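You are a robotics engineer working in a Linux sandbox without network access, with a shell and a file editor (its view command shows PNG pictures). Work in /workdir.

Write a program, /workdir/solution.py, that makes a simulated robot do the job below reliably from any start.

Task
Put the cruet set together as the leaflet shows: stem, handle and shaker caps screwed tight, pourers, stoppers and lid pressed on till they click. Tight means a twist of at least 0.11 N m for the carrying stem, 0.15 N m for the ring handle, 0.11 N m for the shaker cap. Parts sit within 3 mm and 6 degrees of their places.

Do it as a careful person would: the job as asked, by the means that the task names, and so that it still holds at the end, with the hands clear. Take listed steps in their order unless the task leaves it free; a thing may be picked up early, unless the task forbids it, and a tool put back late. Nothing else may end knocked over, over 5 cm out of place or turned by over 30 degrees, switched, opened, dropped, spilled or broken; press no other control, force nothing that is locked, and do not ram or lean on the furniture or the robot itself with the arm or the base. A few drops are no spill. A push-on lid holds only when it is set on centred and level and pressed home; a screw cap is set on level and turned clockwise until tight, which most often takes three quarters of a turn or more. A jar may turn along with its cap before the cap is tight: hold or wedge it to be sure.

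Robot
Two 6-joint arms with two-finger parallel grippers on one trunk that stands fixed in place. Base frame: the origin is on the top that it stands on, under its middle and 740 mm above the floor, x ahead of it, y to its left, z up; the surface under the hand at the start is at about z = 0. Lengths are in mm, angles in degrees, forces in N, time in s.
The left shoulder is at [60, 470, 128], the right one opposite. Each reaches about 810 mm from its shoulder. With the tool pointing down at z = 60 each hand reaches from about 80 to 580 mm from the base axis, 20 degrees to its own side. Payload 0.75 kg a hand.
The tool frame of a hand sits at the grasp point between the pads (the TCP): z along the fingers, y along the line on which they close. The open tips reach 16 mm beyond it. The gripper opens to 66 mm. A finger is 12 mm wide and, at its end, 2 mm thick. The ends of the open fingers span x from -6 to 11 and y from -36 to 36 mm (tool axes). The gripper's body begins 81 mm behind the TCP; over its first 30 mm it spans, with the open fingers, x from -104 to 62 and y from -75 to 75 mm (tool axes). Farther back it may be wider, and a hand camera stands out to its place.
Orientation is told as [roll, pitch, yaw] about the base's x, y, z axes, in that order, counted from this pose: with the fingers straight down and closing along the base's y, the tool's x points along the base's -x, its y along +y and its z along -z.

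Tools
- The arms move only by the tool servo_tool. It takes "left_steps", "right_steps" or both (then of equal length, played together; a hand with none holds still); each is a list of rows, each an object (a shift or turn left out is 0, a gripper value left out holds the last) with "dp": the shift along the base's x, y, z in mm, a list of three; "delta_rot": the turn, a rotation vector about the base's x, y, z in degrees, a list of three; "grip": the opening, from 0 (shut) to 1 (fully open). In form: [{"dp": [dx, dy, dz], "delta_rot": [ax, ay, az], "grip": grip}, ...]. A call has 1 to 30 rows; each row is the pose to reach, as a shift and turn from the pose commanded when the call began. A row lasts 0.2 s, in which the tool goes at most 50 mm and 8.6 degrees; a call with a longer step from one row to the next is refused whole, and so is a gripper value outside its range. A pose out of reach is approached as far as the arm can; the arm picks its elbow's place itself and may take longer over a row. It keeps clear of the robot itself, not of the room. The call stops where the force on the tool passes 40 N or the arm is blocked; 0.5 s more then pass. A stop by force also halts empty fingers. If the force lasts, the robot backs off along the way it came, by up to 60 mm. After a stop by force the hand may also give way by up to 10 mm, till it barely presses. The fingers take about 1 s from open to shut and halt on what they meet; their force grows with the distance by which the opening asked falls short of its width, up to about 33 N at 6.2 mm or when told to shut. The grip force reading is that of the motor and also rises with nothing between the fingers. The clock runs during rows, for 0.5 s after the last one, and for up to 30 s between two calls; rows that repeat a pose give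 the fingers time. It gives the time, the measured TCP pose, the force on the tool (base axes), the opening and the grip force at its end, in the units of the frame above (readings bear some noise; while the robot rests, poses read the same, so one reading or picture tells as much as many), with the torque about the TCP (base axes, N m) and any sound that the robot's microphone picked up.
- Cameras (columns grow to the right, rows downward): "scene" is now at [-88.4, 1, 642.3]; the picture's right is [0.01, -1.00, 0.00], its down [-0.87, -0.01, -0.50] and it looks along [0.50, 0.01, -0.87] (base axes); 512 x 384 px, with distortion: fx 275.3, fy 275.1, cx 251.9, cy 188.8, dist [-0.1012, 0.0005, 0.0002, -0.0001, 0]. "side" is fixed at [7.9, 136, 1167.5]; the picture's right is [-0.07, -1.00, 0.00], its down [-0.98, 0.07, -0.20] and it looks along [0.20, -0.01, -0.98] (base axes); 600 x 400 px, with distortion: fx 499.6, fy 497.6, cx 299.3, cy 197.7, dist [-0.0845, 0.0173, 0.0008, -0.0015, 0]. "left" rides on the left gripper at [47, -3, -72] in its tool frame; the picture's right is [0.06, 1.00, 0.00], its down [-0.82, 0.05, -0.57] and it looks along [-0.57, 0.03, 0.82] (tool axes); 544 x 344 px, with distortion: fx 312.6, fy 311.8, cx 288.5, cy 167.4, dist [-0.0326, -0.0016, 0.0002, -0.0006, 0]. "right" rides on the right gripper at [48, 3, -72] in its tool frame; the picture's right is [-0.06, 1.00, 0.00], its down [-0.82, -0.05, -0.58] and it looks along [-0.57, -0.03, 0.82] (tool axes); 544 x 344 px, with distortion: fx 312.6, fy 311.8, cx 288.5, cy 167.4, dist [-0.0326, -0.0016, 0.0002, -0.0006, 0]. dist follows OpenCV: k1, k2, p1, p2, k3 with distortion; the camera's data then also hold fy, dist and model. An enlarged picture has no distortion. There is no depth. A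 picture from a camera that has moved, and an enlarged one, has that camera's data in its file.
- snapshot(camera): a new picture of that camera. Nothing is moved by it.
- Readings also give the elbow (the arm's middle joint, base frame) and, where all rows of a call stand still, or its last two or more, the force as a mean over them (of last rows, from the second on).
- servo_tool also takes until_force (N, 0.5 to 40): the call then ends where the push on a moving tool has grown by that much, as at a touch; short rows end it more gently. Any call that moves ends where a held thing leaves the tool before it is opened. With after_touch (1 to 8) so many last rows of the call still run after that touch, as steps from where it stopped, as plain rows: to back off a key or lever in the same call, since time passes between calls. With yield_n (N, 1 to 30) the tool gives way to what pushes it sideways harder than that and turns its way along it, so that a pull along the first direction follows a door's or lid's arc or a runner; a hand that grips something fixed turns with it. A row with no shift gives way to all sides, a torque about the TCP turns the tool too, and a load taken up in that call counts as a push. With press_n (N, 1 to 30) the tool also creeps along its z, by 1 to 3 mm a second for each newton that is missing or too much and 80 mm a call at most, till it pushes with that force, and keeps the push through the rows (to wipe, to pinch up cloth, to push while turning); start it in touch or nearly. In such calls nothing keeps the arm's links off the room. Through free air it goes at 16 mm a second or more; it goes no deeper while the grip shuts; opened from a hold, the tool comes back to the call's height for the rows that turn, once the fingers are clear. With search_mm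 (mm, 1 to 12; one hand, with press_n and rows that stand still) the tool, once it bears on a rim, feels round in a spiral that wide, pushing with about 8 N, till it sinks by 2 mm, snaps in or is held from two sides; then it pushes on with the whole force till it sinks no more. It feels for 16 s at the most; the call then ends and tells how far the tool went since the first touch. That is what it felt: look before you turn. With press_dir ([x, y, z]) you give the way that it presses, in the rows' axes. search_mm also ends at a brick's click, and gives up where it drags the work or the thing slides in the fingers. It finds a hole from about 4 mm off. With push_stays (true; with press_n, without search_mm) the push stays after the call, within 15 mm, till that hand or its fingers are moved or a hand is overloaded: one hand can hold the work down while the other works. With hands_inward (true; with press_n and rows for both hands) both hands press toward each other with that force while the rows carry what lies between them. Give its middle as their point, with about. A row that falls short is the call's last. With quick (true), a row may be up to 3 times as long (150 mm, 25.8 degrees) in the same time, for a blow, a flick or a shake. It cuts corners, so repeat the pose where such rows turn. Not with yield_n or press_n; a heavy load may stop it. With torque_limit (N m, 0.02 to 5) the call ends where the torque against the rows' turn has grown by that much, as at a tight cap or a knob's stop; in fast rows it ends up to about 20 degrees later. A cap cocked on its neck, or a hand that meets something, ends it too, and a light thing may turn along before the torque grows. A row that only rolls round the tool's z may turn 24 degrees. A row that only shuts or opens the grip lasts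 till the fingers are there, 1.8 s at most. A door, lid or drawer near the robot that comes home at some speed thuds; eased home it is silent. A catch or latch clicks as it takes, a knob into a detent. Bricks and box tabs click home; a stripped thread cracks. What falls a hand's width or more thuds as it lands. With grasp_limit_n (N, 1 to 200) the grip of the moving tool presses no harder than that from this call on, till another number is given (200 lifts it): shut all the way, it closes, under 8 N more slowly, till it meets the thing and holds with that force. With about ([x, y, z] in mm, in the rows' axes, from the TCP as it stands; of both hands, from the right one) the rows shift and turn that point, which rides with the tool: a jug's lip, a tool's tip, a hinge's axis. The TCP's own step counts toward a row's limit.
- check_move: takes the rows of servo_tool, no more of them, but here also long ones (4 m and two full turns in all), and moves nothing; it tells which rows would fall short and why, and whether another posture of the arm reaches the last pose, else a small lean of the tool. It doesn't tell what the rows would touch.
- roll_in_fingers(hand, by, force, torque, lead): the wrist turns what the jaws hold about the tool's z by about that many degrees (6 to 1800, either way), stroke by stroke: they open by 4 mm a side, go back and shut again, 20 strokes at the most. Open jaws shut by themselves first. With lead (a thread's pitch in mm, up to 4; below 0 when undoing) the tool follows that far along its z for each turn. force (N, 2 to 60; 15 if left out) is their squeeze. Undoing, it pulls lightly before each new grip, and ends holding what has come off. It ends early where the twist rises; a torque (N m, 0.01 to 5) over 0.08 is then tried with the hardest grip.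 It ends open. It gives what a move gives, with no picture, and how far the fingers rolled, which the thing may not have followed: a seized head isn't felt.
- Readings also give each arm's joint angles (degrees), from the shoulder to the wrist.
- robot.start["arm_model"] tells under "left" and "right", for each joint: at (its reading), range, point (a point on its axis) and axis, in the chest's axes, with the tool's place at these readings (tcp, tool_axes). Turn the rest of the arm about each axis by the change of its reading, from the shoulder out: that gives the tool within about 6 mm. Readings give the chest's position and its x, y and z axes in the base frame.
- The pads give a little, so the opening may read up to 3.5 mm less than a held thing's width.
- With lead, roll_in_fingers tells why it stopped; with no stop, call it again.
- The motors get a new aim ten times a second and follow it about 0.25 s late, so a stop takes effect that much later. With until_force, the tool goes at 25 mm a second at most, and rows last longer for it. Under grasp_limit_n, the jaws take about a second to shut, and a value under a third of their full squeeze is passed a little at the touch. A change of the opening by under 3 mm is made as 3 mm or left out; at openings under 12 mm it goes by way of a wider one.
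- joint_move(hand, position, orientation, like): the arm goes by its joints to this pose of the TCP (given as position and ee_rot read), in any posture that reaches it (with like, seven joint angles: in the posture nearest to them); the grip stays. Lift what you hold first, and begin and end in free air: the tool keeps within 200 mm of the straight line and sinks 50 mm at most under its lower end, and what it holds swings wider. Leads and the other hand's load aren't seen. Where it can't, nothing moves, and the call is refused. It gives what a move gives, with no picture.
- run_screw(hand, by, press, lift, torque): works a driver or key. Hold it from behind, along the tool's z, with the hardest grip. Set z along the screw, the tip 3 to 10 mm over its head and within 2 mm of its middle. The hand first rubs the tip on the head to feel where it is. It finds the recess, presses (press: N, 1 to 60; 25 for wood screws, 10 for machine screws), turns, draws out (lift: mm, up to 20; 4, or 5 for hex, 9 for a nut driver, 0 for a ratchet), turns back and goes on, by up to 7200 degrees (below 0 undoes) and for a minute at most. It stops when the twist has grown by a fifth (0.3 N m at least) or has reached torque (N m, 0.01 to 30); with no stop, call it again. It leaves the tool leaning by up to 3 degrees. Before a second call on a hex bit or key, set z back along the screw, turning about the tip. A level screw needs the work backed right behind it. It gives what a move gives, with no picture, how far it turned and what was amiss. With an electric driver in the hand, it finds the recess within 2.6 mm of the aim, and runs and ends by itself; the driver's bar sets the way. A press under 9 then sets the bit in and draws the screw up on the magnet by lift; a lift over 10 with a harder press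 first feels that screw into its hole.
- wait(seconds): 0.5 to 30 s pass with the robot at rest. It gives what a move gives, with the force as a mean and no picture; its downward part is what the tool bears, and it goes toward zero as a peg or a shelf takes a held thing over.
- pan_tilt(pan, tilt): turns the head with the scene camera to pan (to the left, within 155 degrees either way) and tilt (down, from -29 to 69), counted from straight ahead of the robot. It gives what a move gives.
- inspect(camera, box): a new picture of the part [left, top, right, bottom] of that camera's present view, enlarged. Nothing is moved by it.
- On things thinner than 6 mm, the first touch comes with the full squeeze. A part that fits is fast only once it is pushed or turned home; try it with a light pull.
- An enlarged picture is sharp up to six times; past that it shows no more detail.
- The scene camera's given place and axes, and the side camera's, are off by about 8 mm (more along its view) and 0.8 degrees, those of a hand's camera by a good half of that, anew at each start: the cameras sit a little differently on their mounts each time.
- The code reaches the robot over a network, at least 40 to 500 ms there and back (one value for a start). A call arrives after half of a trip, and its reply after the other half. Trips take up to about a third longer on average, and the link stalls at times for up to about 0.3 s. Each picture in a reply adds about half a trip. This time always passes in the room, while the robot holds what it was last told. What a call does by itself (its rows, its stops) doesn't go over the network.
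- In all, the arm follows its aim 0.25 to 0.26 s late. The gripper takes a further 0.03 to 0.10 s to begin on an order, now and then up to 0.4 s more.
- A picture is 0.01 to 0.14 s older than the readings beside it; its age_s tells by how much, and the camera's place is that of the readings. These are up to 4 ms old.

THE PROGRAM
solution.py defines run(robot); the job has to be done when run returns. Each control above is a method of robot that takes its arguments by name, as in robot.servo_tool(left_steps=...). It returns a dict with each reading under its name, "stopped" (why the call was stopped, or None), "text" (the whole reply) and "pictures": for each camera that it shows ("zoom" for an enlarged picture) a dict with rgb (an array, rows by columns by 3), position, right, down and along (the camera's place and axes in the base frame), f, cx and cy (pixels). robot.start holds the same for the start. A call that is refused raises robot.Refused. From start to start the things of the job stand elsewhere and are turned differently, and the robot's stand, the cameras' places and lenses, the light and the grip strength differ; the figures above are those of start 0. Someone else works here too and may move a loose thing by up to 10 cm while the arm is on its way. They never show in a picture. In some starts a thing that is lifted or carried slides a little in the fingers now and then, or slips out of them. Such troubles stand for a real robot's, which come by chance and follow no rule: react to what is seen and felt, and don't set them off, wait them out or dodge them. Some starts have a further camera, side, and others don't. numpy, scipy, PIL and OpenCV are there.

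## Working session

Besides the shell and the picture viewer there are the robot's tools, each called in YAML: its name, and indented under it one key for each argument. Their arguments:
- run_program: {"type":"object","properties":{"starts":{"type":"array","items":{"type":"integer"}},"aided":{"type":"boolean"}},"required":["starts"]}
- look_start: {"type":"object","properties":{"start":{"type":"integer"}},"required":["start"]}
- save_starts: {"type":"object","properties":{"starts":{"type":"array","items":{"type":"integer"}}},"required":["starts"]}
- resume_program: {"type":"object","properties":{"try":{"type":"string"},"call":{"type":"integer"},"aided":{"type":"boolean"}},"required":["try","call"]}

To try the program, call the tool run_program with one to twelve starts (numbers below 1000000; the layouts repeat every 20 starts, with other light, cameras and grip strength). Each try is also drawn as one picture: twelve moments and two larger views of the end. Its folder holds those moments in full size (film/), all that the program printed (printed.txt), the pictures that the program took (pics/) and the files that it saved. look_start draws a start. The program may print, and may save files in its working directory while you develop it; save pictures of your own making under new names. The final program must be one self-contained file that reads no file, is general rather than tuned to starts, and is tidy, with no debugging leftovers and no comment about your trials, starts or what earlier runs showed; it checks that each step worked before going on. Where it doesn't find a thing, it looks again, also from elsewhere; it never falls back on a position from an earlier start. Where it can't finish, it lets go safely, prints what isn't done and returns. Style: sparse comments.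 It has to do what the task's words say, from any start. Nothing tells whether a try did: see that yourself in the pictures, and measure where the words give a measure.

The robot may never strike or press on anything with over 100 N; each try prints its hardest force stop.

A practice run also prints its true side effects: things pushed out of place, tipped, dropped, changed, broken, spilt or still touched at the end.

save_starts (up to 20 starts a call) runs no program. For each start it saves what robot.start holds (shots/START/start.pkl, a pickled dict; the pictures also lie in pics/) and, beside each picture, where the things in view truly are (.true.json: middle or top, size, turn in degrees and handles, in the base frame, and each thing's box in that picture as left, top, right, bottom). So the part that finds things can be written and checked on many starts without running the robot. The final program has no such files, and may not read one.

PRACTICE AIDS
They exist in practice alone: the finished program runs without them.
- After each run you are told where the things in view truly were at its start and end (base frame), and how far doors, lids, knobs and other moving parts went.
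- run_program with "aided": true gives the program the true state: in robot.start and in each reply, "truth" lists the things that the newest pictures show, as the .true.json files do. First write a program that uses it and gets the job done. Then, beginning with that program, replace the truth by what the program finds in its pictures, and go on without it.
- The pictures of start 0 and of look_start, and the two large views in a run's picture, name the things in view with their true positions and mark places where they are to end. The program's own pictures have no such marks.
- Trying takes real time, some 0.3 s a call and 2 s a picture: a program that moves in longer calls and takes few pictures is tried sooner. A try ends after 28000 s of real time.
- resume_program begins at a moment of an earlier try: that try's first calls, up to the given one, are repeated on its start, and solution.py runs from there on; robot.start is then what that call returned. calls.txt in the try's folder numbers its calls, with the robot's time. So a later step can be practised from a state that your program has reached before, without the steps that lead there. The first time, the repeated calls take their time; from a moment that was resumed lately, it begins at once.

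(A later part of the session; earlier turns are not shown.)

```bash
cd /workdir && cat src/model.py src/see.py
```

```text
# ---------------------------------------------------------------- the things

BLOCK_TOP, POCKET_FLOOR, TRAY_FLOOR, TRAY_RIM = 35.0, 13.0, 4.0, 17.0
BLOCK_HALF, TRAY_HALF = np.array([105.0, 75.0]), np.array([135.0, 105.0])
SEATS = {'oil cruet': (-63.0, 36.0), 'vinegar cruet': (63.0, 36.0), 'stem': (0.0, 36.0),
         'salt shaker': (-66.0, -33.0), 'pepper shaker': (66.0, -33.0), 'pot': (0.0, -33.0)}
POCKETS = [lambda step: circle(28.3, BLOCK_TOP, step, SEATS['oil cruet']),
           lambda step: circle(25.3, BLOCK_TOP, step, SEATS['vinegar cruet']),
           lambda step: circle(16.7, BLOCK_TOP, step, SEATS['pot']),
           lambda step: rectangle(17.8, 17.8, BLOCK_TOP, step, SEATS['salt shaker']),
           lambda step: rectangle(17.8, 17.8, BLOCK_TOP, step, SEATS['pepper shaker'])]


class Kind:
    """A kind of thing, standing on its own origin.

    bulk: sections as (radius, bottom, top); hold: height and width of the grip;
    period: after how many degrees it looks the same again, 0 if it is round;
    core: points inside the part that has its colour, by default inside the widest section.
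    """

    def __init__(self, shapes, bulk, hold=(0, 0), period=0, core=None):
        self.shapes, self.bulk, self.period = shapes, bulk, period
        self.grip_height, self.width = hold
        self.height, self.radius = bulk[-1][2], max(b[0] for b in bulk)
        corner = 1.35 if period == 90 else 1.0
        self.points = np.concatenate([circle(r * corner, z, 8.0)[0] for r, low, high in bulk
                                      for z in np.linspace(low, high, 2 + int((high - low) / 20))])
        self.core = filling(*max(bulk)) if core is None else core


def box_points(low, high, step):
    axes = [np.linspace(a, b, 2 + int((b - a) / step)) for a, b in zip(low, high)]
    pts = np.array(list(itertools.product(*axes)))
    return pts[np.any((pts == low) | (pts == high), axis=1)]


def filling(r, low, high):
    return np.concatenate([circle(0.8 * r, z, r)[0] for z in np.linspace(low + 2, high - 2, 4)])


def sheet(half_x, half_y, z):
    return np.array([(x * half_x, y * half_y, z) for x in np.linspace(-1, 1, 7) for y in np.linspace(-1, 1, 5)])


def bottle(r, shoulder_z, neck, neck_z, bore, height, label, grip):
    rise = neck_z - shoulder_z
    curve = [(r + (neck - r) * k, shoulder_z + rise * t, 0)
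             for t, k in ((0, 0), (0.24, 0.05), (0.55, 0.55), (0.77, 0.88), (1, 1))]
    shape = Lathe([(r - 1.5, 0, 0), (r, 1.5, 0), *curve, (neck, height - 1, 0), (neck - 0.9, height, 0)],
                  rings=[(bore, height), *((r + 0.1, z) for z in label)])
    bulk = [(r + 0.3, 0, shoulder_z + 10), (0.72 * r, shoulder_z + 10, neck_z - 8), (neck + 0.3, neck_z - 8, height)]
    return Kind([shape], bulk, hold=(grip, 2 * r))


def pourer(cork):
    shape = Lathe([(cork - 1.1, 0, 0), (cork, 1.1, 0), (cork, 12, 0), (13.4, 12, 1), (13.4, 22.7, 0), (12.8, 23.3, 1),
                   (3.15, 23.3, 0), (3.15, 36.5, 0), (2.5, 37.2, 1)])
    return Kind([shape], [(cork, 0, 12), (13.4, 12, 23.3), (3.2, 23.3, 37.2)], hold=(18, 26.8))


OIL = bottle(27.25, 59.3, 12.3, 92.4, 9.0, 105, (44, 59.2), 42)
VINEGAR = bottle(24.25, 50.3, 10.75, 79.5, 7.5, 92, (31, 46.4), 38)
OIL_POURER, VINEGAR_POURER = pourer(8.1), pourer(6.6)
POURERS = (OIL_POURER, VINEGAR_POURER)
SHAKER = Kind([Slab(16.9, 16.9, 2, 0, 50), Lathe([(12.1, 50, 1), (12.1, 60, 0), (11, 62, 1)], rings=[(8.85, 62)])],
              [(17, 0, 50), (12.2, 50, 62)], hold=(43, 33.8), period=90)
POT = Kind([Lathe([(16, 0, 0), (16, 70, 1)], rings=[(12.8, 70)])], [(16.2, 0, 70)], hold=(57, 32))
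STEM = Kind([Lathe([(11, 0, 0), (11, 14, 0), (8, 18.5, 0), (8, 119.5, 0), (7.4, 120.1, 1), (2.9, 120.1, 0),
                    (2.9, 129.4, 0), (2.3, 130, 1)])], [(11, 0, 16), (8, 16, 130)], hold=(52, 16),
            core=filling(6, 0, 120))
STOPPER = Kind([Lathe([(8, 0, 1), (8, 18.6, 0), (5.7, 22, 1)], rings=[(3.8, 0)])], [(8, 0, 22)], hold=(12, 16))
CAP = Kind([Lathe([(15.3, 0, 0), (15.3, 11.4, 0), (13, 14.5, 1)])], [(15.4, 0, 14.5)], hold=(8.5, 30.6))
LID = Kind([Lathe([(12.5, 0, 0), (12.5, 8, 0), (17, 8, 1), (17, 17.3, 0), (16.5, 18.5, 0), (15.3, 19, 0)])],
           [(12.5, 0, 8), (17, 8, 19)], hold=(14, 34))
RING = Kind([Lathe([(9, 0, 0), (9, 13, 0), (5, 15, 0), (5, 17, 0)]), Hoop(19, 3.5, 37)],
            [(9, 0, 14), (23, 14, 60)], hold=(8.5, 18), period=180,
            core=circle(19, 0, 8)[0][:, [0, 2, 1]] + 37 * Z)
HOOP = Kind(RING.shapes, RING.bulk, hold=(37, 45), period=180)
CUP = Kind([Lathe([(10.3, 0, 0), (10.3, 13, 1)], rings=[(6.8, 13)])], [(10.3, 0, 13)])
BLOCK = Kind([Slab(*BLOCK_HALF, 8, 0, BLOCK_TOP, POCKETS), Lathe([(2.9, BLOCK_TOP, 0), (2.9, 46, 1)], at=SEATS['stem'])],
             [(105, 0, BLOCK_TOP)], period=360, core=sheet(97, 67, BLOCK_TOP))
TRAY = Kind([Slab(*TRAY_HALF, 12, TRAY_RIM - 1, TRAY_RIM)], [(135, 0, TRAY_RIM)], period=180, core=sheet(122, 92, 10))
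VESSELS = (OIL, VINEGAR, SHAKER, POT)
BLOCK.points = box_points([*-BLOCK_HALF, 0], [*BLOCK_HALF, BLOCK_TOP], 40)
FIXTURES = [(0, 0, 0, 0, 0, 58, 30), (-20, 0, 0, 20, 0, 32, 700),
            *((*shoulder(hand)[:2], 0, 0, 0, r, top) for hand in SIDE for r, top in ((115, 25), (75, 180)))]


class Thing:
    """A thing on the table. Once it sits on a base, place is its pose in the base's frame."""

    def __init__(self, name, kind, tint):
        self.name, self.kind, self.tint = name, kind, tint
        self.pose = self.base = self.place = self.seat = None
        self.turned, self.snapped, self.done = 0.0, False, False
        self.not_at = []

    @property
    def upright(self):
        return self.pose[2, 2] > 0.9

    @property
    def middle(self):
        return apply(self.pose, self.kind.height / 2 * Z)

    def prisms(self):
        """Its bulk as upright prisms: middle x, y, heading, half length, half width, rounding, top."""
        T = self.pose
        if self.kind is BLOCK:
            stud = apply(T, [*SEATS['stem'], 46])
            return [(*T[:2, 3], bearing(T[:, 0]), 97, 67, 8, T[2, 3] + BLOCK_TOP), (*stud[:2], 0, 0, 0, 3, stud[2])]
        if self.kind is TRAY:
            out = [(*T[:2, 3], bearing(T[:, 0]), *TRAY_HALF, 0, TRAY_FLOOR - 3)]
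            for s, across in itertools.product((-1, 1), np.eye(2)):
                edge = apply(T, np.r_[s * (TRAY_HALF - 2) * across, 0])
                out.append((*edge[:2], bearing(T[:, 0]), *TRAY_HALF * (1 - across), 2, TRAY_RIM))
            return out
        out = []
        for i, (r, low, high) in enumerate(self.kind.bulk):
            c = apply(T, (low + high) / 2 * Z)
            if abs(T[2, 2]) < 0.9:
                out.append((*c[:2], bearing(T[:, 2]), (high - low) / 2, r, 0, c[2] + r))
            else:
                half = r - 2 if self.kind.period == 90 and i == 0 else 0
                out.append((*c[:2], bearing(T[:, 0]), half, half, r - half, c[2] + (high - low) / 2))
        return out


# ---------------------------------------------------------------- the hand

TIP = 16.4
FINGER = np.array([(TIP, -1.5, 8.5, 1.7), (-10, -11, 13.5, 14), (-50, -26, 24, 30), (-81, -30, 30, 30)])
HOUSINGS = [((-32, -75, -115), (32, 75, -80)), ((35, -14, -95), (62, 14, -58)),
            ((-104, -45, -150), (-30, 45, -81)), ((-35, -35, -235), (35, 35, -115))]


def finger_points(width, levels=(TIP, 13, 9, 4, -2, -9, -17, -26, -36, -47, -58, -70)):
    out = []
    for z in levels:
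        back, front, thick = (np.interp(-z, -FINGER[:, 0], FINGER[:, k]) for k in (1, 2, 3))
        out += [(x, s * (width / 2 + y), z) for s in (-1, 1) for y in (0, thick)
                for x in np.linspace(back, front, 3 if z > -20 else 5)]
    return np.array(out)


HOUSING = np.concatenate([box_points(low, high, step) for (low, high), step in zip(HOUSINGS, (13, 11, 15, 24))])


class Fingers:
    """The edges of the fingertips that a hand's camera sees, in the tool's frame."""

    def __init__(self, width):
        self.half = width / 2 - 0.12

    def inside(self, p, margin):
        return np.zeros(p.shape[:-1], bool)

    def contour(self, eye, step):
        path = np.array([(-14.4, 3.6, -19.6), (-1.5, 0, TIP), (8.5, 0, TIP), (8.5, 1.7, TIP), (13.4, 13.8, -9.6)])
        path = path + self.half * Y
        return join([line(a * (1, s, 1), b * (1, s, 1), step) for s in (-1, 1) for a, b in zip(path, path[1:])])


# ---------------------------------------------------------------- finding things

TINTS = {  # hue and its tolerance, range of saturation, range of brightness; the most telling first
    'green': (102, 32, (0.42, 2), (0.1, 2)), 'red': (0, 17, (0.42, 2), (0.12, 2)),
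    'blue': (222, 35, (0.3, 2), (0.1, 2)), 'black': (0, 360, (-1, 2), (-1, 0.4)),
    'wood': (33, 13, (0.33, 2), (0.15, 2)), 'steel': (0, 360, (-1, 0.3), (0.2, 0.88)),
    'grey': (0, 360, (-1, 0.2), (0.25, 0.8)), 'white': (0, 360, (-1, 0.17), (0.62, 9)),
    'pale': (0, 360, (-1, 0.3), (0.2, 9))}


def panorama(robot):
    """The work space as one picture, pieced together from enlargements of the head camera's view."""
    lens = robot.start['pictures']['scene']
    size = np.array(lens['rgb'].shape[1::-1])
    tiles = []
    for left, top in itertools.product((0.07, 0.333, 0.596), (0.17, 0.45)):
        box = np.r_[left, top, left + 1 / 3, top + 1 / 3] * np.r_[size, size]
        tiles.append(robot.inspect(camera='scene', box=[int(b) for b in box])['pictures']['zoom'])
    return stitch(tiles)


def stitch(tiles, f=800.0):
    size = np.array(tiles[0]['rgb'].shape[1::-1])
    corners = np.array([(c - [t['cx'], t['cy']]) * f / t['f'] for t in tiles for c in (0 * size, size)])
    centre, whole = -corners.min(0), tuple(np.ptp(corners, axis=0).astype(int))
    ramps = [np.minimum(np.arange(n), np.arange(n)[::-1]).astype(np.float32) for n in size[::-1]]
    weight = np.minimum.outer(*ramps)[..., None] ** 2
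    total = 0
    for t in tiles:
        k = f / t['f']
        M = np.column_stack([k * np.eye(2), centre - 0.5 - k * (np.array([t['cx'], t['cy']]) - 0.5)])
        total = total + cv2.warpAffine(np.dstack([t['rgb'] * weight, weight]), M, whole)
    rgb = (total[..., :3] / np.maximum(total[..., 3:], 1e-3)).astype(np.uint8)
    view = View({'rgb': rgb, 'f': f, 'cx': centre[0], 'cy': centre[1]}, camera_frame(tiles[0]))
    view.covered = cv2.dilate((total[..., 3] < 1).astype(np.uint8), np.ones((5, 5), np.uint8))
    return view


def stances(kind, toppled):
    """The ways a thing may rest on a level, as frames whose middle is over the origin."""
    out = [standing([0, 0, 0], yaw) for yaw in np.arange(0, kind.period or 1, np.clip(500 / kind.radius, 8, 20))]
    if toppled:
        rest = 9 if kind is RING else kind.radius
        for yaw in np.arange(0, 360, np.clip(1000 / kind.height, 8, 20)):
            R = turn(yaw * Z) @ turn(90 * Y) @ turn(90 * Z)
            out.append(frame(rest * Z - R[:, 2] * kind.height / 2, R))
    return out


def rested(kind, T):
    """A fitted pose without the tilt and roll that only stand for its errors."""
    if T[2, 2] > 0.9:
        return standing(apply(T, kind.grip_height * Z) - kind.grip_height * Z, bearing(T[:, 0]))
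    level = unit(np.cross(Z, T[:3, 2]))
    return frame(T[:3, 3], np.column_stack([level, np.cross(T[:3, 2], level), T[:3, 2]]))


def screens(thing, T, things):
    """The shapes that may hide parts of a thing at a pose."""
    near = [t for t in things if t is not thing and t.kind not in (BLOCK, TRAY)
            and np.linalg.norm(t.middle[:2] - T[:2, 3]) < 110 + thing.kind.radius]
    return [(t.kind.shapes, t.pose) for t in near + [t for t in things if t is thing.base and t.kind is BLOCK]]


def ground(spots, things):
    """The height of the level under each spot."""
    z = np.zeros(len(spots))
    for t in things:
        if t.kind in (TRAY, BLOCK):
            half, level = (TRAY_HALF, TRAY_FLOOR) if t.kind is TRAY else (BLOCK_HALF, BLOCK_TOP)
            z[np.all(np.abs((spots[:, :2] - t.pose[:2, 3]) @ t.pose[:2, :2]) < half, axis=1)] = level
    return z


class Finder:
    """Searches a view for things by their colours and outlines, among the things known so far."""

    def __init__(self, view):
        self.view, self.known = view, []
        self.tensors, self.masks = {}, {}
        self.open = 1 - view.covered.astype(np.float32)
        pixels = view.smooth[::4, ::4][view.covered[::4, ::4] == 0]
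        order = np.argsort(pixels.sum(1))
        white = pixels[order[int(0.9 * len(order)):int(0.97 * len(order))]].mean(0)
        self.hsv = cv2.cvtColor(view.smooth / np.maximum(white, 0.8 * white.max()), cv2.COLOR_RGB2HSV)

    def accept(self, thing):
        """Takes a thing as known, so that its colour and its edges are not claimed again."""
        self.known.append(thing)
        view, kind = self.view, thing.kind
        width = view.f / np.linalg.norm(thing.middle - view.camera[:3, 3])
        for uv in view.edges(kind.shapes, thing.pose, spacing=2)[1]:
            cv2.circle(self.open, uv.astype(int).tolist(), int(3 * width + 0.5), 0, -1)
        for r, low, high in kind.bulk if kind not in (BLOCK, TRAY, RING) else ():
            uv = view.project(apply(thing.pose, np.r_[circle(r, low, 3)[0], circle(r, high, 3)[0]]))
            cv2.fillConvexPoly(self.open, cv2.convexHull(np.clip(uv, -9000, 9000).astype(np.int32)), 0)

    def mask(self, tint):
        if tint not in self.masks:
            hue, tolerance, *ranges = TINTS[tint]
            inside = [(tolerance - np.abs(wrap(self.hsv[..., 0] - hue))) / 10]
            for k, (low, high) in enumerate(ranges, 1):
                inside += [(self.hsv[..., k] - low) / 0.1, (high - self.hsv[..., k]) / 0.1]
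            self.masks[tint] = np.clip(np.min(inside, axis=0) + 0.5, 0, 1).astype(np.float32)
        return self.masks[tint]

    def tensor(self, blur):
        """How strongly each pixel lies on an edge, by direction."""
        blur = 1.5 ** round(np.log(max(blur, 1.0)) / np.log(1.5))
        if blur not in self.tensors:
            smooth = cv2.GaussianBlur(self.view.smooth, (0, 0), 0.5 * blur)
            gx, gy = (cv2.Sobel(smooth, cv2.CV_32F, *d) / 8 * blur ** 0.5 for d in ((1, 0), (0, 1)))
            tensor = np.dstack([(gx * gx).sum(2), 2 * (gx * gy).sum(2), (gy * gy).sum(2)])
            tensor = cv2.GaussianBlur(tensor * (self.view.covered == 0)[..., None], (0, 0), 0.7 * blur)
            self.tensors[blur] = tensor / (tensor[..., :1] + tensor[..., 2:] + 14)
        return self.tensors[blur] * self.open[..., None]

    def spots(self, thing, low, high, step):
        """The places between two corners where a thing could rest."""
        spots = np.stack(np.meshgrid(*(np.arange(a, b, step) for a, b in zip(low, high))), -1).reshape(-1, 2)
        spots = np.column_stack([spots, ground(spots, self.known)])
        room = Room(FIXTURES + [p for t in self.known if t.kind is not CUP for p in t.prisms()[t.kind is TRAY:]
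                                if t.kind is not BLOCK])
        gaps = np.concatenate([room.gaps(part) for part in np.array_split(spots, 1 + len(spots) // 2000)])
        keep = gaps > min(0.6 * thing.kind.radius, 9)
        for spot in thing.not_at:
            keep &= np.linalg.norm(spots[:, :2] - spot[:2], axis=1) > 15
        if thing.kind in (BLOCK, TRAY) or thing.tint == 'wood':
            keep &= spots[:, 2] < (1 if thing.kind in (BLOCK, TRAY) else BLOCK_TOP)
        return spots[keep]

    def candidates(self, thing, poses, low, high):
        """The poses, best first, at which a thing's outline and colour roughly suit the picture."""
        view, kind = self.view, thing.kind
        step = float(np.clip(kind.radius / 12, 2.5, 9))
        distance = np.linalg.norm(np.r_[(low + high) / 2, 0] - view.camera[:3, 3])
        size = step * view.f / distance
        tensor, mask = self.tensor(0.5 * size), self.mask(thing.tint) * self.open
        spots = self.spots(thing, low, high, step)
        uv = view.project(spots + apply(poses[0], kind.core)[:, 2].mean() * Z).astype(int)
        spots, uv = spots[view.clear(uv)], uv[view.clear(uv)]
        spots = spots[cv2.blur(mask, (int(20 * size),) * 2)[uv[:, 1], uv[:, 0]] > 0.04]
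        cells = np.floor((spots[:, :2] - low) / (0.2 * distance + 6 * step)) @ [1, 1000]
        found = []
        for cell, T in itertools.product(np.unique(cells), poses):
            places = spots[cells == cell]
            colour = view.sample(view.project(places[:, None] + apply(T, kind.core)), mask).mean(1)
            places, colour = places[colour > 0.3], colour[colour > 0.3]
            P = []
            if len(places):
                P, _, normal = view.edges(kind.shapes, shifted(T, places[np.argmax(colour)]), spacing=1.5 * size)
            if len(P) < 8:
                continue
            every = len(P) // 60 + 1
            P, (nx, ny) = P[::every], normal[::every].T
            t = view.sample(view.project(places[:, None] + apply(T, P)), tensor)
            across = np.maximum((t * np.column_stack([nx * nx, nx * ny, ny * ny])).sum(2), 0)
            score = (across ** 2 / (t[..., 0] + t[..., 2] + 1e-3)).mean(1) + 0.3 * colour
            for _ in range(2):
                k = np.argmax(score)
                found.append((score[k], shifted(T, places[k])))
                score = np.where(np.linalg.norm(places - places[k], axis=1) < 3 * step, -1, score)
        return [T for score, T in sorted(found, key=lambda f: -f[0]) if score > 0]

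    def judge(self, thing, T, search=0.0, among=None):
        """Fits a thing from a rough pose; the fit's share then counts the colour too."""
        view, kind, others = self.view, thing.kind, screens(thing, T, among or self.known)
        if kind in (BLOCK, TRAY):
            prior = belief(12, [1, 1, 8])
        else:
            prior = belief([4, 4, 1], [0.4, 0.4, 8], pivot=T[:3, 2] * kind.height / 2)
        fit = refine([view], kind.shapes, T, prior, others, search)
        core = apply(fit.pose, kind.core)
        uv = view.project(core)
        seen = view.clear(uv)
        for shapes, U in others:
            seen &= ~hidden(shapes, apply(inv(U), core), apply(inv(U), view.camera[:3, 3]), 0)
        colour = (view.sample(uv, self.mask(thing.tint)) * seen).sum() / max(seen.sum(), 0.5 * len(seen))
        uv = view.edges(kind.shapes, fit.pose, others)[1]
        unclaimed = view.sample(uv, self.open).mean() if len(uv) else 0.0
        fit.share *= min(1.0, colour + 0.35) * min(1.0, unclaimed + 0.35)
        return fit

    def locate(self, thing, poses, low, high, tries=8):
        """The best fit of a thing between two corners."""
        best, tried = Fit(None, 0.0, 0), []
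        for T in self.candidates(thing, poses, np.array(low), np.array(high)):
            if len(tried) < tries and not any(np.abs(pose_gap(T, U) / [8, 8, 8, 25, 25, 25]).max() < 1 for U in tried):
                tried.append(T)
                best = max(best, self.judge(thing, T), key=lambda f: f.share)
        return best
```

```bash
cd /workdir && cat src/fit.py src/devhook.py showfit.py
```

```text
# ---------------------------------------------------------------- shapes

class Lathe:
    """Solid of revolution; the outline runs from the bottom up as (radius, height, crisp edge)."""

    def __init__(self, outline, rings=(), at=(0.0, 0.0)):
        self.r, self.z, self.crisp = np.array(outline, float).T
        self.rings, self.at = rings, np.array([*at, 0.0])
        self.rising = self.z + 1e-6 * np.arange(len(self.z))

    def inside(self, p, margin):
        p = p - self.at
        z = p[..., 2]
        return ((z > self.z[0] - margin) & (z < self.z[-1] + margin)
                & (np.hypot(p[..., 0], p[..., 1]) < np.interp(z, self.rising, self.r) + margin))

    def contour(self, eye, step):
        eye = eye - self.at
        r, z = np.r_[0, self.r, 0], np.r_[self.z[0], self.z, self.z[-1]]
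        dr, dz = np.diff(r), np.diff(z)
        rho, facing = max(np.hypot(eye[0], eye[1]), 1e-6), np.arctan2(eye[1], eye[0])
        out = [circle(rr, zz, step) for rr, zz in self.rings]
        for i in range(1, len(r) - 1):
            P, D = circle(r[i], z[i], step)
            toward = (P[:, :2] @ eye[:2]) / r[i] - r[i]
            below, above = (dz[k] * toward - dr[k] * (eye[2] - z[i]) > 0 for k in (i - 1, i))
            keep = (below | above) if self.crisp[i - 1] else (below ^ above)
            out.append((P[keep], D[keep]))
            c = (r[i] - dr[i] / dz[i] * (z[i] - eye[2])) / rho if dz[i] > 1e-6 else 2
            if abs(c) < 1:
                for a in facing + np.array([-1, 1]) * np.arccos(c):
                    u = np.array([np.cos(a), np.sin(a), 0])
                    out.append(line(u * r[i] + Z * z[i], u * r[i + 1] + Z * z[i + 1], step))
        P, D = join(out)
        return P + self.at, D


class Slab:
    """Upright box with rounded corners."""

    def __init__(self, half_x, half_y, corner, low, high, lines=()):
        self.half, self.corner, self.low, self.high = np.array([half_x, half_y]), corner, low, high
        self.lines = lines

    def inside(self, p, margin):
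        over = np.maximum(np.abs(p[..., :2]) - (self.half - self.corner), 0)
        return ((p[..., 2] > self.low - margin) & (p[..., 2] < self.high + margin)
                & (np.hypot(over[..., 0], over[..., 1]) < self.corner + margin))

    def contour(self, eye, step):
        out = [make(step) for make in self.lines]
        for z in (self.low, self.high):
            P, D = rectangle(*self.half, z, step, trim=self.corner)
            seen = (np.cross(D, Z) * (eye - P)).sum(1) > 0
            keep = seen | ((eye[2] > z) == (z == self.high))
            out.append((P[keep], D[keep]))
        posts = np.array([[1, 1], [-1, 1], [-1, -1], [1, -1]]) * (self.half - self.corner)
        ahead = unit(-eye[:2])
        across = np.array([-ahead[1], ahead[0]])
        if np.any(np.abs(eye[:2]) > self.half):
            for s in (-1, 1):
                rel = posts - eye[:2]
                k = np.argmax(np.arctan2(s * rel @ across, rel @ ahead))
                c = posts[k] + s * self.corner * unit([-rel[k, 1], rel[k, 0]])
                out.append(line(np.r_[c, self.low + 1], np.r_[c, self.high - 1], step))
        return join(out)


class Hoop:
    """Torus that stands in the x-z plane."""

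    def __init__(self, radius, tube, height):
        self.radius, self.tube, self.height = radius, tube, height

    def inside(self, p, margin):
        return np.hypot(np.hypot(p[..., 0], p[..., 2] - self.height) - self.radius, p[..., 1]) < self.tube + margin

    def contour(self, eye, step):
        C, D = (v[:, [0, 2, 1]] for v in circle(self.radius, 0, step))
        C = C + Z * self.height
        n = np.cross(D, C - eye)
        size = np.linalg.norm(n, axis=1)
        keep = size > 0.35 * np.linalg.norm(C - eye, axis=1)
        n = (self.tube * n / size[:, None])[keep]
        return np.r_[C[keep] + n, C[keep] - n], np.r_[D[keep], D[keep]]


def circle(r, z, step, at=(0.0, 0.0)):
    a = np.linspace(0, 2 * np.pi, max(8, int(2 * np.pi * r / step)), endpoint=False)
    c, s = np.cos(a), np.sin(a)
    return np.column_stack([at[0] + r * c, at[1] + r * s, z + 0 * a]), np.column_stack([-s, c, 0 * a])


def line(a, b, step):
    n = max(1, int(round(np.linalg.norm(b - a) / step)))
    return a + np.outer((np.arange(n) + 0.5) / n, b - a), np.tile(unit(b - a), (n, 1))


def rectangle(hx, hy, z, step, at=(0.0, 0.0), trim=1.5):
    c = np.array([[hx, hy, z], [-hx, hy, z], [-hx, -hy, z], [hx, -hy, z]]) + [*at, 0]
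    return join([line(a + trim * unit(b - a), b - trim * unit(b - a), step) for a, b in zip(c, np.roll(c, -1, 0))])


def join(pieces):
    return np.concatenate([p for p, _ in pieces]), np.concatenate([d for _, d in pieces])


MARCH = np.array([1, 2, 3.5, 5, 7, 10, 13, 17, 21, 26, 32, 39, 47, 56, 66, 78, 92, 108, 126])


def hidden(shapes, P, eye, margin):
    rays = eye - P
    rays /= np.linalg.norm(rays, axis=1)[:, None]
    pts = P[:, None] + MARCH[None, :, None] * rays[:, None]
    return np.any([s.inside(pts, margin).any(1) for s in shapes], axis=0)


def outline(shapes, eye, step):
    """Edge points and their directions, as seen from an eye in the thing's own frame."""
    P, D = join([s.contour(eye, step) for s in shapes])
    keep = ~hidden(shapes, P, eye, -0.25)
    return P[keep], D[keep]


# ---------------------------------------------------------------- pictures and edge fitting

class View:
    """An undistorted picture with its camera frame and a mask of what the fingers cover."""

    def __init__(self, picture, camera):
        self.rgb = picture['rgb']
        self.f, self.centre = picture['f'], np.array([picture['cx'], picture['cy']]) - 0.5
        self.size = np.array(self.rgb.shape[1::-1])
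        self.camera = camera
        self.smooth = cv2.GaussianBlur(self.rgb.astype(np.float32), (0, 0), 0.8)
        self.covered = np.zeros(self.rgb.shape[:2], np.uint8)

    def pixel(self, pts):
        """Pixels of points given in the camera's frame."""
        return self.f * pts[..., :2] / np.maximum(pts[..., 2:], 1.0) + self.centre

    def project(self, pts):
        return self.pixel(apply(inv(self.camera), pts))

    def ray(self, uv):
        return self.camera[:3, :3] @ np.r_[(np.asarray(uv) - self.centre) / self.f, 1]

    def on_level(self, uv, z):
        d = self.ray(uv)
        return self.camera[:3, 3] + d * (z - self.camera[2, 3]) / d[2]

    def clear(self, uv, border=3):
        ok = np.all((uv > border) & (uv < self.size - 1 - border), axis=-1)
        i = np.clip(uv, 0, self.size - 1).astype(int)
        return ok & (self.covered[i[..., 1], i[..., 0]] == 0)

    def sample(self, uv, image=None):
        image = self.smooth if image is None else image
        flat = uv.reshape(-1, uv.shape[-2], 2).astype(np.float32)
        out = cv2.remap(image, flat, None, cv2.INTER_LINEAR, borderMode=cv2.BORDER_REPLICATE)
        return out.reshape(uv.shape[:-1] + image.shape[2:])

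    def edges(self, shapes, T, others=(), spacing=5.0):
        """Visible edge points of a thing at pose T: own coordinates, pixels and picture normals."""
        M = inv(self.camera) @ T
        P, D = outline(shapes, inv(M)[:3, 3], max(0.5, spacing * max(M[2, 3], 60) / self.f))
        uv = self.pixel(apply(M, P))
        along = self.pixel(apply(M, P + 0.2 * D)) - uv
        size = np.linalg.norm(along, axis=1)
        keep = self.clear(uv) & (size > 0.03 * self.f / max(M[2, 3], 60)) & (apply(M, P)[:, 2] > 20)
        for other, U in others:
            if keep.any():
                back = inv(U)
                keep[keep] = ~hidden(other, apply(back @ T, P[keep]), apply(back, self.camera[:3, 3]), 1.2)
        along = along[keep] / size[keep, None]
        return P[keep], uv[keep], np.column_stack([-along[:, 1], along[:, 0]])

    def profiles(self, uv, normal, reach):
        """Edge strength along each normal, from -reach to reach pixels."""
        steps = np.arange(-reach - 1, reach + 2.0)
        along = np.column_stack([normal[:, 1], -normal[:, 0]])
        line_pts = uv[:, None] + steps[None, :, None] * normal[:, None]
        colour = sum(self.sample(line_pts + k * along[:, None]) for k in (-1.5, 0, 1.5)) / 3
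        strength = np.linalg.norm(colour[:, 2:] - colour[:, :-2], axis=2) / 2
        return strength * self.clear(line_pts[:, 1:-1], 1)

    def match(self, uv, normal, reach):
        """Offset of the likeliest edge along each normal, and how far it can be trusted."""
        g = self.profiles(uv, normal, reach + 1)
        mid = g[:, 1:-1]
        offsets = np.arange(-reach, reach + 1.0)
        peak = (mid >= g[:, :-2]) & (mid > g[:, 2:])
        merit = peak * mid / (mid + 10) * np.exp(-0.5 * (offsets / (0.6 * reach)) ** 2)
        k, rows = merit.argmax(1), np.arange(len(g))
        a, b, c = g[rows, k], g[rows, k + 1], g[rows, k + 2]
        fine = 0.5 * (a - c) / np.minimum(a - 2 * b + c, -1e-6)
        return offsets[k] + np.clip(fine, -0.5, 0.5), (merit[rows, k] > 0) * b * b / (b * b + 25)

    def best_shift(self, uv, normal, reach):
        """The shift in the picture that puts the most edge under the given edge points."""
        stride = max(1.0, reach / 22)
        blur = cv2.GaussianBlur(self.smooth, (0, 0), 0.6 * stride)
        gx, gy = (cv2.Sobel(blur, cv2.CV_32F, *d) / 8 * stride ** 0.5 for d in ((1, 0), (0, 1)))
        free = (self.covered == 0).astype(np.float32)
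        tensor = np.dstack([(gx * gx).sum(2), 2 * (gx * gy).sum(2), (gy * gy).sum(2)]) * free[..., None]
        every = max(1, len(uv) // 160)
        uv, normal = uv[::every], normal[::every]
        grid = np.arange(-reach, reach + 0.1, stride)
        shifts = np.stack(np.meshgrid(grid, grid), -1).reshape(-1, 2)
        t = self.sample(uv[None] + shifts[:, None], tensor)
        across = (t * np.column_stack([normal[:, 0] ** 2, normal[:, 0] * normal[:, 1], normal[:, 1] ** 2])).sum(2)
        total = t[..., 0] + t[..., 2]
        score = (np.maximum(across, 0) ** 2 / (total + 1e-3) / (total + 16)).mean(1)
        return shifts[np.argmax(score - 0.04 * (shifts ** 2).sum(1) / reach ** 2)]


class Fit:
    """A fitted pose, with the share of edge points that were found and their number."""

    def __init__(self, pose, share, count, information=None):
        self.pose, self.share, self.count, self.information = pose, share, count, information


def belief(shift, rotation, axes=np.eye(3), pivot=np.zeros(3)):
    """Information matrix of a pose known to so many mm and degrees along given axes, about a pivot."""
    sigma = np.r_[np.broadcast_to(shift, 3), np.broadcast_to(rotation, 3)]
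    lever = np.eye(6)
    lever[:3, 3:] = np.radians(np.cross(np.eye(3), pivot)).T
    A = np.kron(np.eye(2), axes.T) @ lever
    return A.T @ np.diag(1.0 / sigma ** 2) @ A


def pixel_rates(view, T, P):
    """Pixels per mm of shift and per degree of turn of a thing, for each of its points."""
    arm = P @ T[:3, :3].T
    c = apply(inv(view.camera), arm + T[:3, 3])
    d = np.zeros((len(P), 2, 3))
    d[:, 0, 0] = d[:, 1, 1] = view.f / c[:, 2]
    d[:, :, 2] = -view.f * c[:, :2] / c[:, 2:] ** 2
    d = d @ view.camera[:3, :3].T
    return np.concatenate([d, np.radians(np.cross(arm[:, None], d))], axis=2)


def refine(views, shapes, guess, prior, others=(), search=0.0, start=None):
    """Fits a thing's pose to the edges in the views; search is how many mm the guess may be off."""
    T = guess if start is None else start
    main = views[0]
    if search:
        P, uv, normal = main.edges(shapes, T, others)
        if len(P) < 12:
            return Fit(T, 0.0, 0)
        depth = apply(inv(main.camera) @ T, P)[:, 2].mean()
        shift = main.best_shift(uv, normal, max(4.0, search * main.f / depth))
        J = pixel_rates(main, T, P).mean(0)
        T = step_pose(T, np.linalg.solve(4 * J.T @ J + prior, 4 * J.T @ shift))
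    share = count = 0
    H = np.zeros((6, 6))
    for reach in (12, 8, 5, 3, 3):
        found = []
        for view in views:
            P, uv, normal = view.edges(shapes, T, others)
            if len(P):
                offset, trust = view.match(uv, normal, reach)
                found.append((view, P, uv + offset[:, None] * normal, normal, trust))
        count = sum(len(f[1]) for f in found)
        if count < 12:
            return Fit(T, 0.0, count)
        trust = np.concatenate([f[4] for f in found])
        for width in (0.6 * reach, 0.35 * reach, 0.25 * reach):
            J = np.concatenate([(pixel_rates(v, T, P) * n[..., None]).sum(1) for v, P, _, n, _ in found])
            miss = np.concatenate([((aim - v.project(apply(T, P))) * n).sum(1) for v, P, aim, n, _ in found])
            w = trust / (1 + (miss / width) ** 2) ** 2 * min(0.5, 60.0 / count)
            H = J.T @ (J * w[:, None])
            T = step_pose(T, np.linalg.solve(H + prior, J.T @ (w * miss) - prior @ pose_gap(T, guess)))
        share = float(np.mean(trust * np.exp(-0.5 * (miss / 1.2) ** 2)))
    return Fit(T, share, count, H)


# ---------------------------------------------------------------- development only
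import pickle, os, time, sys, traceback
np.set_printoptions(precision=1, suppress=True, linewidth=250)
_trace = open('trace.txt', 'w')
def log(*a):
    print(*a, file=_trace, flush=True)
SHARES, PLAN, SPY = [], [], [None]
def _things(tr):
    tr = tr['things'] if isinstance(tr, dict) else tr
    if tr and isinstance(tr[0], list): tr = tr[0]
    return [t for t in tr or [] if 'size' in t]
class Spy:
    def __init__(s, robot):
        s.r = robot; s.n = 0; s.start = robot.start; s.Refused = robot.Refused; s.truth = {}; s.t = 0
        s.learn(robot.start.get('truth'))
        if not s.start.get('pictures') or 'scene' not in s.start['pictures']:
            s.start = dict(s.start, pictures=pickle.load(open(RESUME[0] + '/lenses.pkl', 'rb')))
        pickle.dump({k: dict(v, rgb=np.zeros(v['rgb'].shape[:2] + (0,), np.uint8)) for k, v in s.start['pictures'].items()}, open('lenses.pkl', 'wb'))
    def learn(s, tr):
        new = {}
        for t in _things(tr): new.setdefault(t['name'], []).append(dict(t, n=s.n))
        for k, v in new.items():
            old = [t for t in s.truth.get(k, []) if k == 'shaker cap' and len(v) < 2 and t['n'] > s.n - 7 and t['centre'] != v[0]['centre']]
            s.truth[k] = v + old[:1]
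    def __getattr__(s, name):
        f = getattr(s.r, name)
        def call(**kw):
            s.n += 1
            r = f(**kw)
            s.learn(r.get('truth')); s.t = r.get('t', s.t)
            if name not in ('inspect', 'snapshot'):
                h = kw.get('hand') or ('left' if 'left_steps' in kw else 'right')
                rows = kw.get(h + '_steps', [{}])
                o = {k: v for k, v in kw.items() if 'steps' not in k and k not in ('like', 'position', 'orientation', 'hand', 'grasp_limit_n')}
                last = {k: np.round(v, 1).tolist() for k, v in rows[-1].items()}
                if h + '_position' in r:
                    log(f"#{s.n} t={r['t']} {name} {h} n={len(rows)} {list(last.values())} {o or ''} -> p={r[h+'_position']} r={r[h+'_ee_rot']} F={r[h+'_contact_force']} M={r[h+'_torque']} w={r[h+'_width']} g={r[h+'_grip_force']}", 'STOP' if r['stopped'] else '')
                extra = [l for l in r['text'].split('\n') if l and not l.startswith(('left_', 'right_', 't:', 'chest', 'head pan', 'truth')) and 'joints allow' not in l]
                if extra: log('     TEXT', ' | '.join(extra)[:400])
            return r
        return call
_refine = refine
_count = [0]
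os.makedirs('fits', exist_ok=True)
def _kinds(shapes): return [k for k, g in globals().items() if isinstance(g, Kind) and g.shapes is shapes]
def _jpg(rgb, q=95): return cv2.imencode('.jpg', rgb, [cv2.IMWRITE_JPEG_QUALITY, q, cv2.IMWRITE_JPEG_SAMPLING_FACTOR, cv2.IMWRITE_JPEG_SAMPLING_FACTOR_444])[1]
def refine(views, shapes, guess, prior, others=(), search=0.0, start=None):
    f = _refine(views, shapes, guess, prior, others, search, start)
    if not search and start is not None:
        _count[0] += 1
        v = views[0]
        pickle.dump(dict(jpg=_jpg(v.rgb), f=v.f, centre=v.centre, camera=v.camera, covered=cv2.imencode('.png', v.covered)[1], kind=_kinds(shapes), guess=guess, prior=prior, pose=f.pose, share=f.share,
                         others=[(_kinds(o)[0], T) for o, T in others]), open(f'fits/{_count[0]:03d}.pkl', 'wb'))
        log(f'   fit {_count[0]} {_kinds(shapes)[0]} call {SPY[0].n} share {f.share:.2f} n {f.count} moved', pose_gap(f.pose, guess), 'at', f.pose[:3, 3])
    return f
_survey = Bench.survey
def survey(self, view):
    t0 = time.process_time()
    try: _survey(self, view)
    finally:
        pickle.dump(dict(jpg=_jpg(view.rgb, 90), f=view.f, centre=view.centre, camera=view.camera, covered=cv2.imencode('.png', view.covered)[1], truth=SPY[0].truth,
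                         things=[(t.name, _kinds(t.kind.shapes)[0], t.pose) for t in self.things()]), open(f'fits/s{SPY[0].n:04d}.pkl', 'wb'))
        bad = [(t.name, TRUE(t)) for t in self.things() if t.kind is not TRAY and ERROR(t) > 5]
        log('SURVEY call', SPY[0].n, 't', SPY[0].t, f'cpu {time.process_time() - t0:.1f}', 'unknown', [n for n, p in self.parts.items() if p.pose is None], 'off', bad)
Bench.survey = survey
ALIAS = {'stem': 'carrying stem', 'pot': 'toothpick pot', 'lid': 'toothpick lid', 'ring': 'ring handle', 'block': 'cruet block', 'salt cap': 'shaker cap', 'pepper cap': 'shaker cap'}
def _true(thing, T):
    T = thing.pose if T is None else T
    c = SPY[0].truth.get(ALIAS.get(thing.name, thing.name))
    if not c or T is None: return None, None
    mid = apply(T, (23 if thing.kind is BLOCK else thing.kind.height / 2) * Z)
    t = min(c, key=lambda t: np.linalg.norm(mid - t['centre']))
    return t, mid - t['centre']
def ERROR(thing):
    t, e = _true(thing, None)
    return np.linalg.norm(e) if t else 0
def TRUE(thing, T=None):
    t, e = _true(thing, T)
    return f"<{thing.name} {t['centre'][0]:.0f},{t['centre'][1]:.0f} z{t['foot_top_z'][0]:.0f}-{t['foot_top_z'][1]:.0f} y{t['yaw']:.0f} t{t['tilt']} err {e}{' old' * (t['n'] < SPY[0].n - 7)}>" if t else ''
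def checkpoint(job, tag):
    name = lambda t: t and t.name
    S = dict(arms=[(a.offsets, a.mount, a.nominal, a.in_hand, name(a.load), a.aim, a.sag, a.adrift) for a in job.arms], flat=[t.pose for t in (job.block, *job.trays, *job.cups)], head=job.head_error,
             parts={n: (p.pose, name(p.base), p.place, p.turned, p.snapped, p.done) for n, p in job.parts.items()}, n=SPY[0].n)
    pickle.dump(S, open(f'cp_{tag}.pkl', 'wb')); log('CHECKPOINT', tag, 'call', SPY[0].n, 't', SPY[0].t)
def restore(robot, path):
    job = Job(robot); S = pickle.load(open(path, 'rb')); get = lambda n: n and job.parts.get(n, job.block)
    robot.n = S['n']; job.head_error = S['head']
    for t, T in zip((job.block, *job.trays, *job.cups), S['flat']): t.pose = T
    for n, s in S['parts'].items(): p = job.parts[n]; p.pose, p.base, p.place, p.turned, p.snapped, p.done = s[0], get(s[1]), *s[2:]
    for a, s in zip(job.arms, S['arms']): a.offsets, a.mount, a.nominal, a.in_hand = s[:4]; a.load = get(s[4]); a.aim, a.sag, a.adrift = s[5:]
    return job
RESUME = []
_run = run
def run(robot):
    robot = SPY[0] = Spy(robot)
    try:
        if RESUME:
            job = restore(robot, f'{RESUME[0]}/cp_{RESUME[1]}.pkl')
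            for n in RESUME[2:]: job.persist(job.mount, job.parts[n])
            if not RESUME[2:]: job.assemble()
            job.persist(job.withdraw, False)
        else: _run(robot)
    except Exception:
        log(traceback.format_exc()); raise
    log('END t', robot.t, 'cpu', time.process_time())
"""python3 showfit.py RUN out cols scale n1 n2 ... : draws saved fits (yellow guess, magenta fit)"""
from dev import *
G=load_src('kin','fit','model'); globals().update(G)
def loadfit(run,n):
    D=pickle.load(open(f'/workdir/runs/{run}/fits/{n if isinstance(n,str) else "%03d"%n}.pkl','rb'))
    v=View(dict(rgb=cv2.imdecode(D['jpg'],1),f=D['f'],cx=D['centre'][0]+.5,cy=D['centre'][1]+.5),D['camera']); v.covered=cv2.imdecode(D['covered'],0)
    D['view']=v
    if 'kind' in D: D['shapes']=G[D['kind'][0]].shapes; D['screen']=[(G[k].shapes,T) for k,T in D['others']]
    return D
def picture(run,n,guess=True):
    D=loadfit(run,n); v=D['view']
    if 'things' in D: return draw(v,[(G[k].shapes,T,(255,0,255)) for _,k,T in D['things']])
    im=draw(v,[(D['shapes'],D['guess'],(0,255,255))]*guess+[(D['shapes'],D['pose'],(255,0,255))],others=D['screen'])
    im[v.covered>0]=im[v.covered>0]//2+np.array([40,0,0],np.uint8)
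    cv2.putText(im,f"{n} {D['share']:.2f}",(3,16),0,0.6,(0,0,255),2); return im
if __name__=='__main__':
    run,out,cols,scale=sys.argv[1:5]; ims=[]
    for n in sys.argv[5:]:
        if ':' in n: run,n=n.split(':')
        ims.append(picture(run,int(n) if n.isdigit() else n))
    mont(ims,out,int(cols),float(scale))
```

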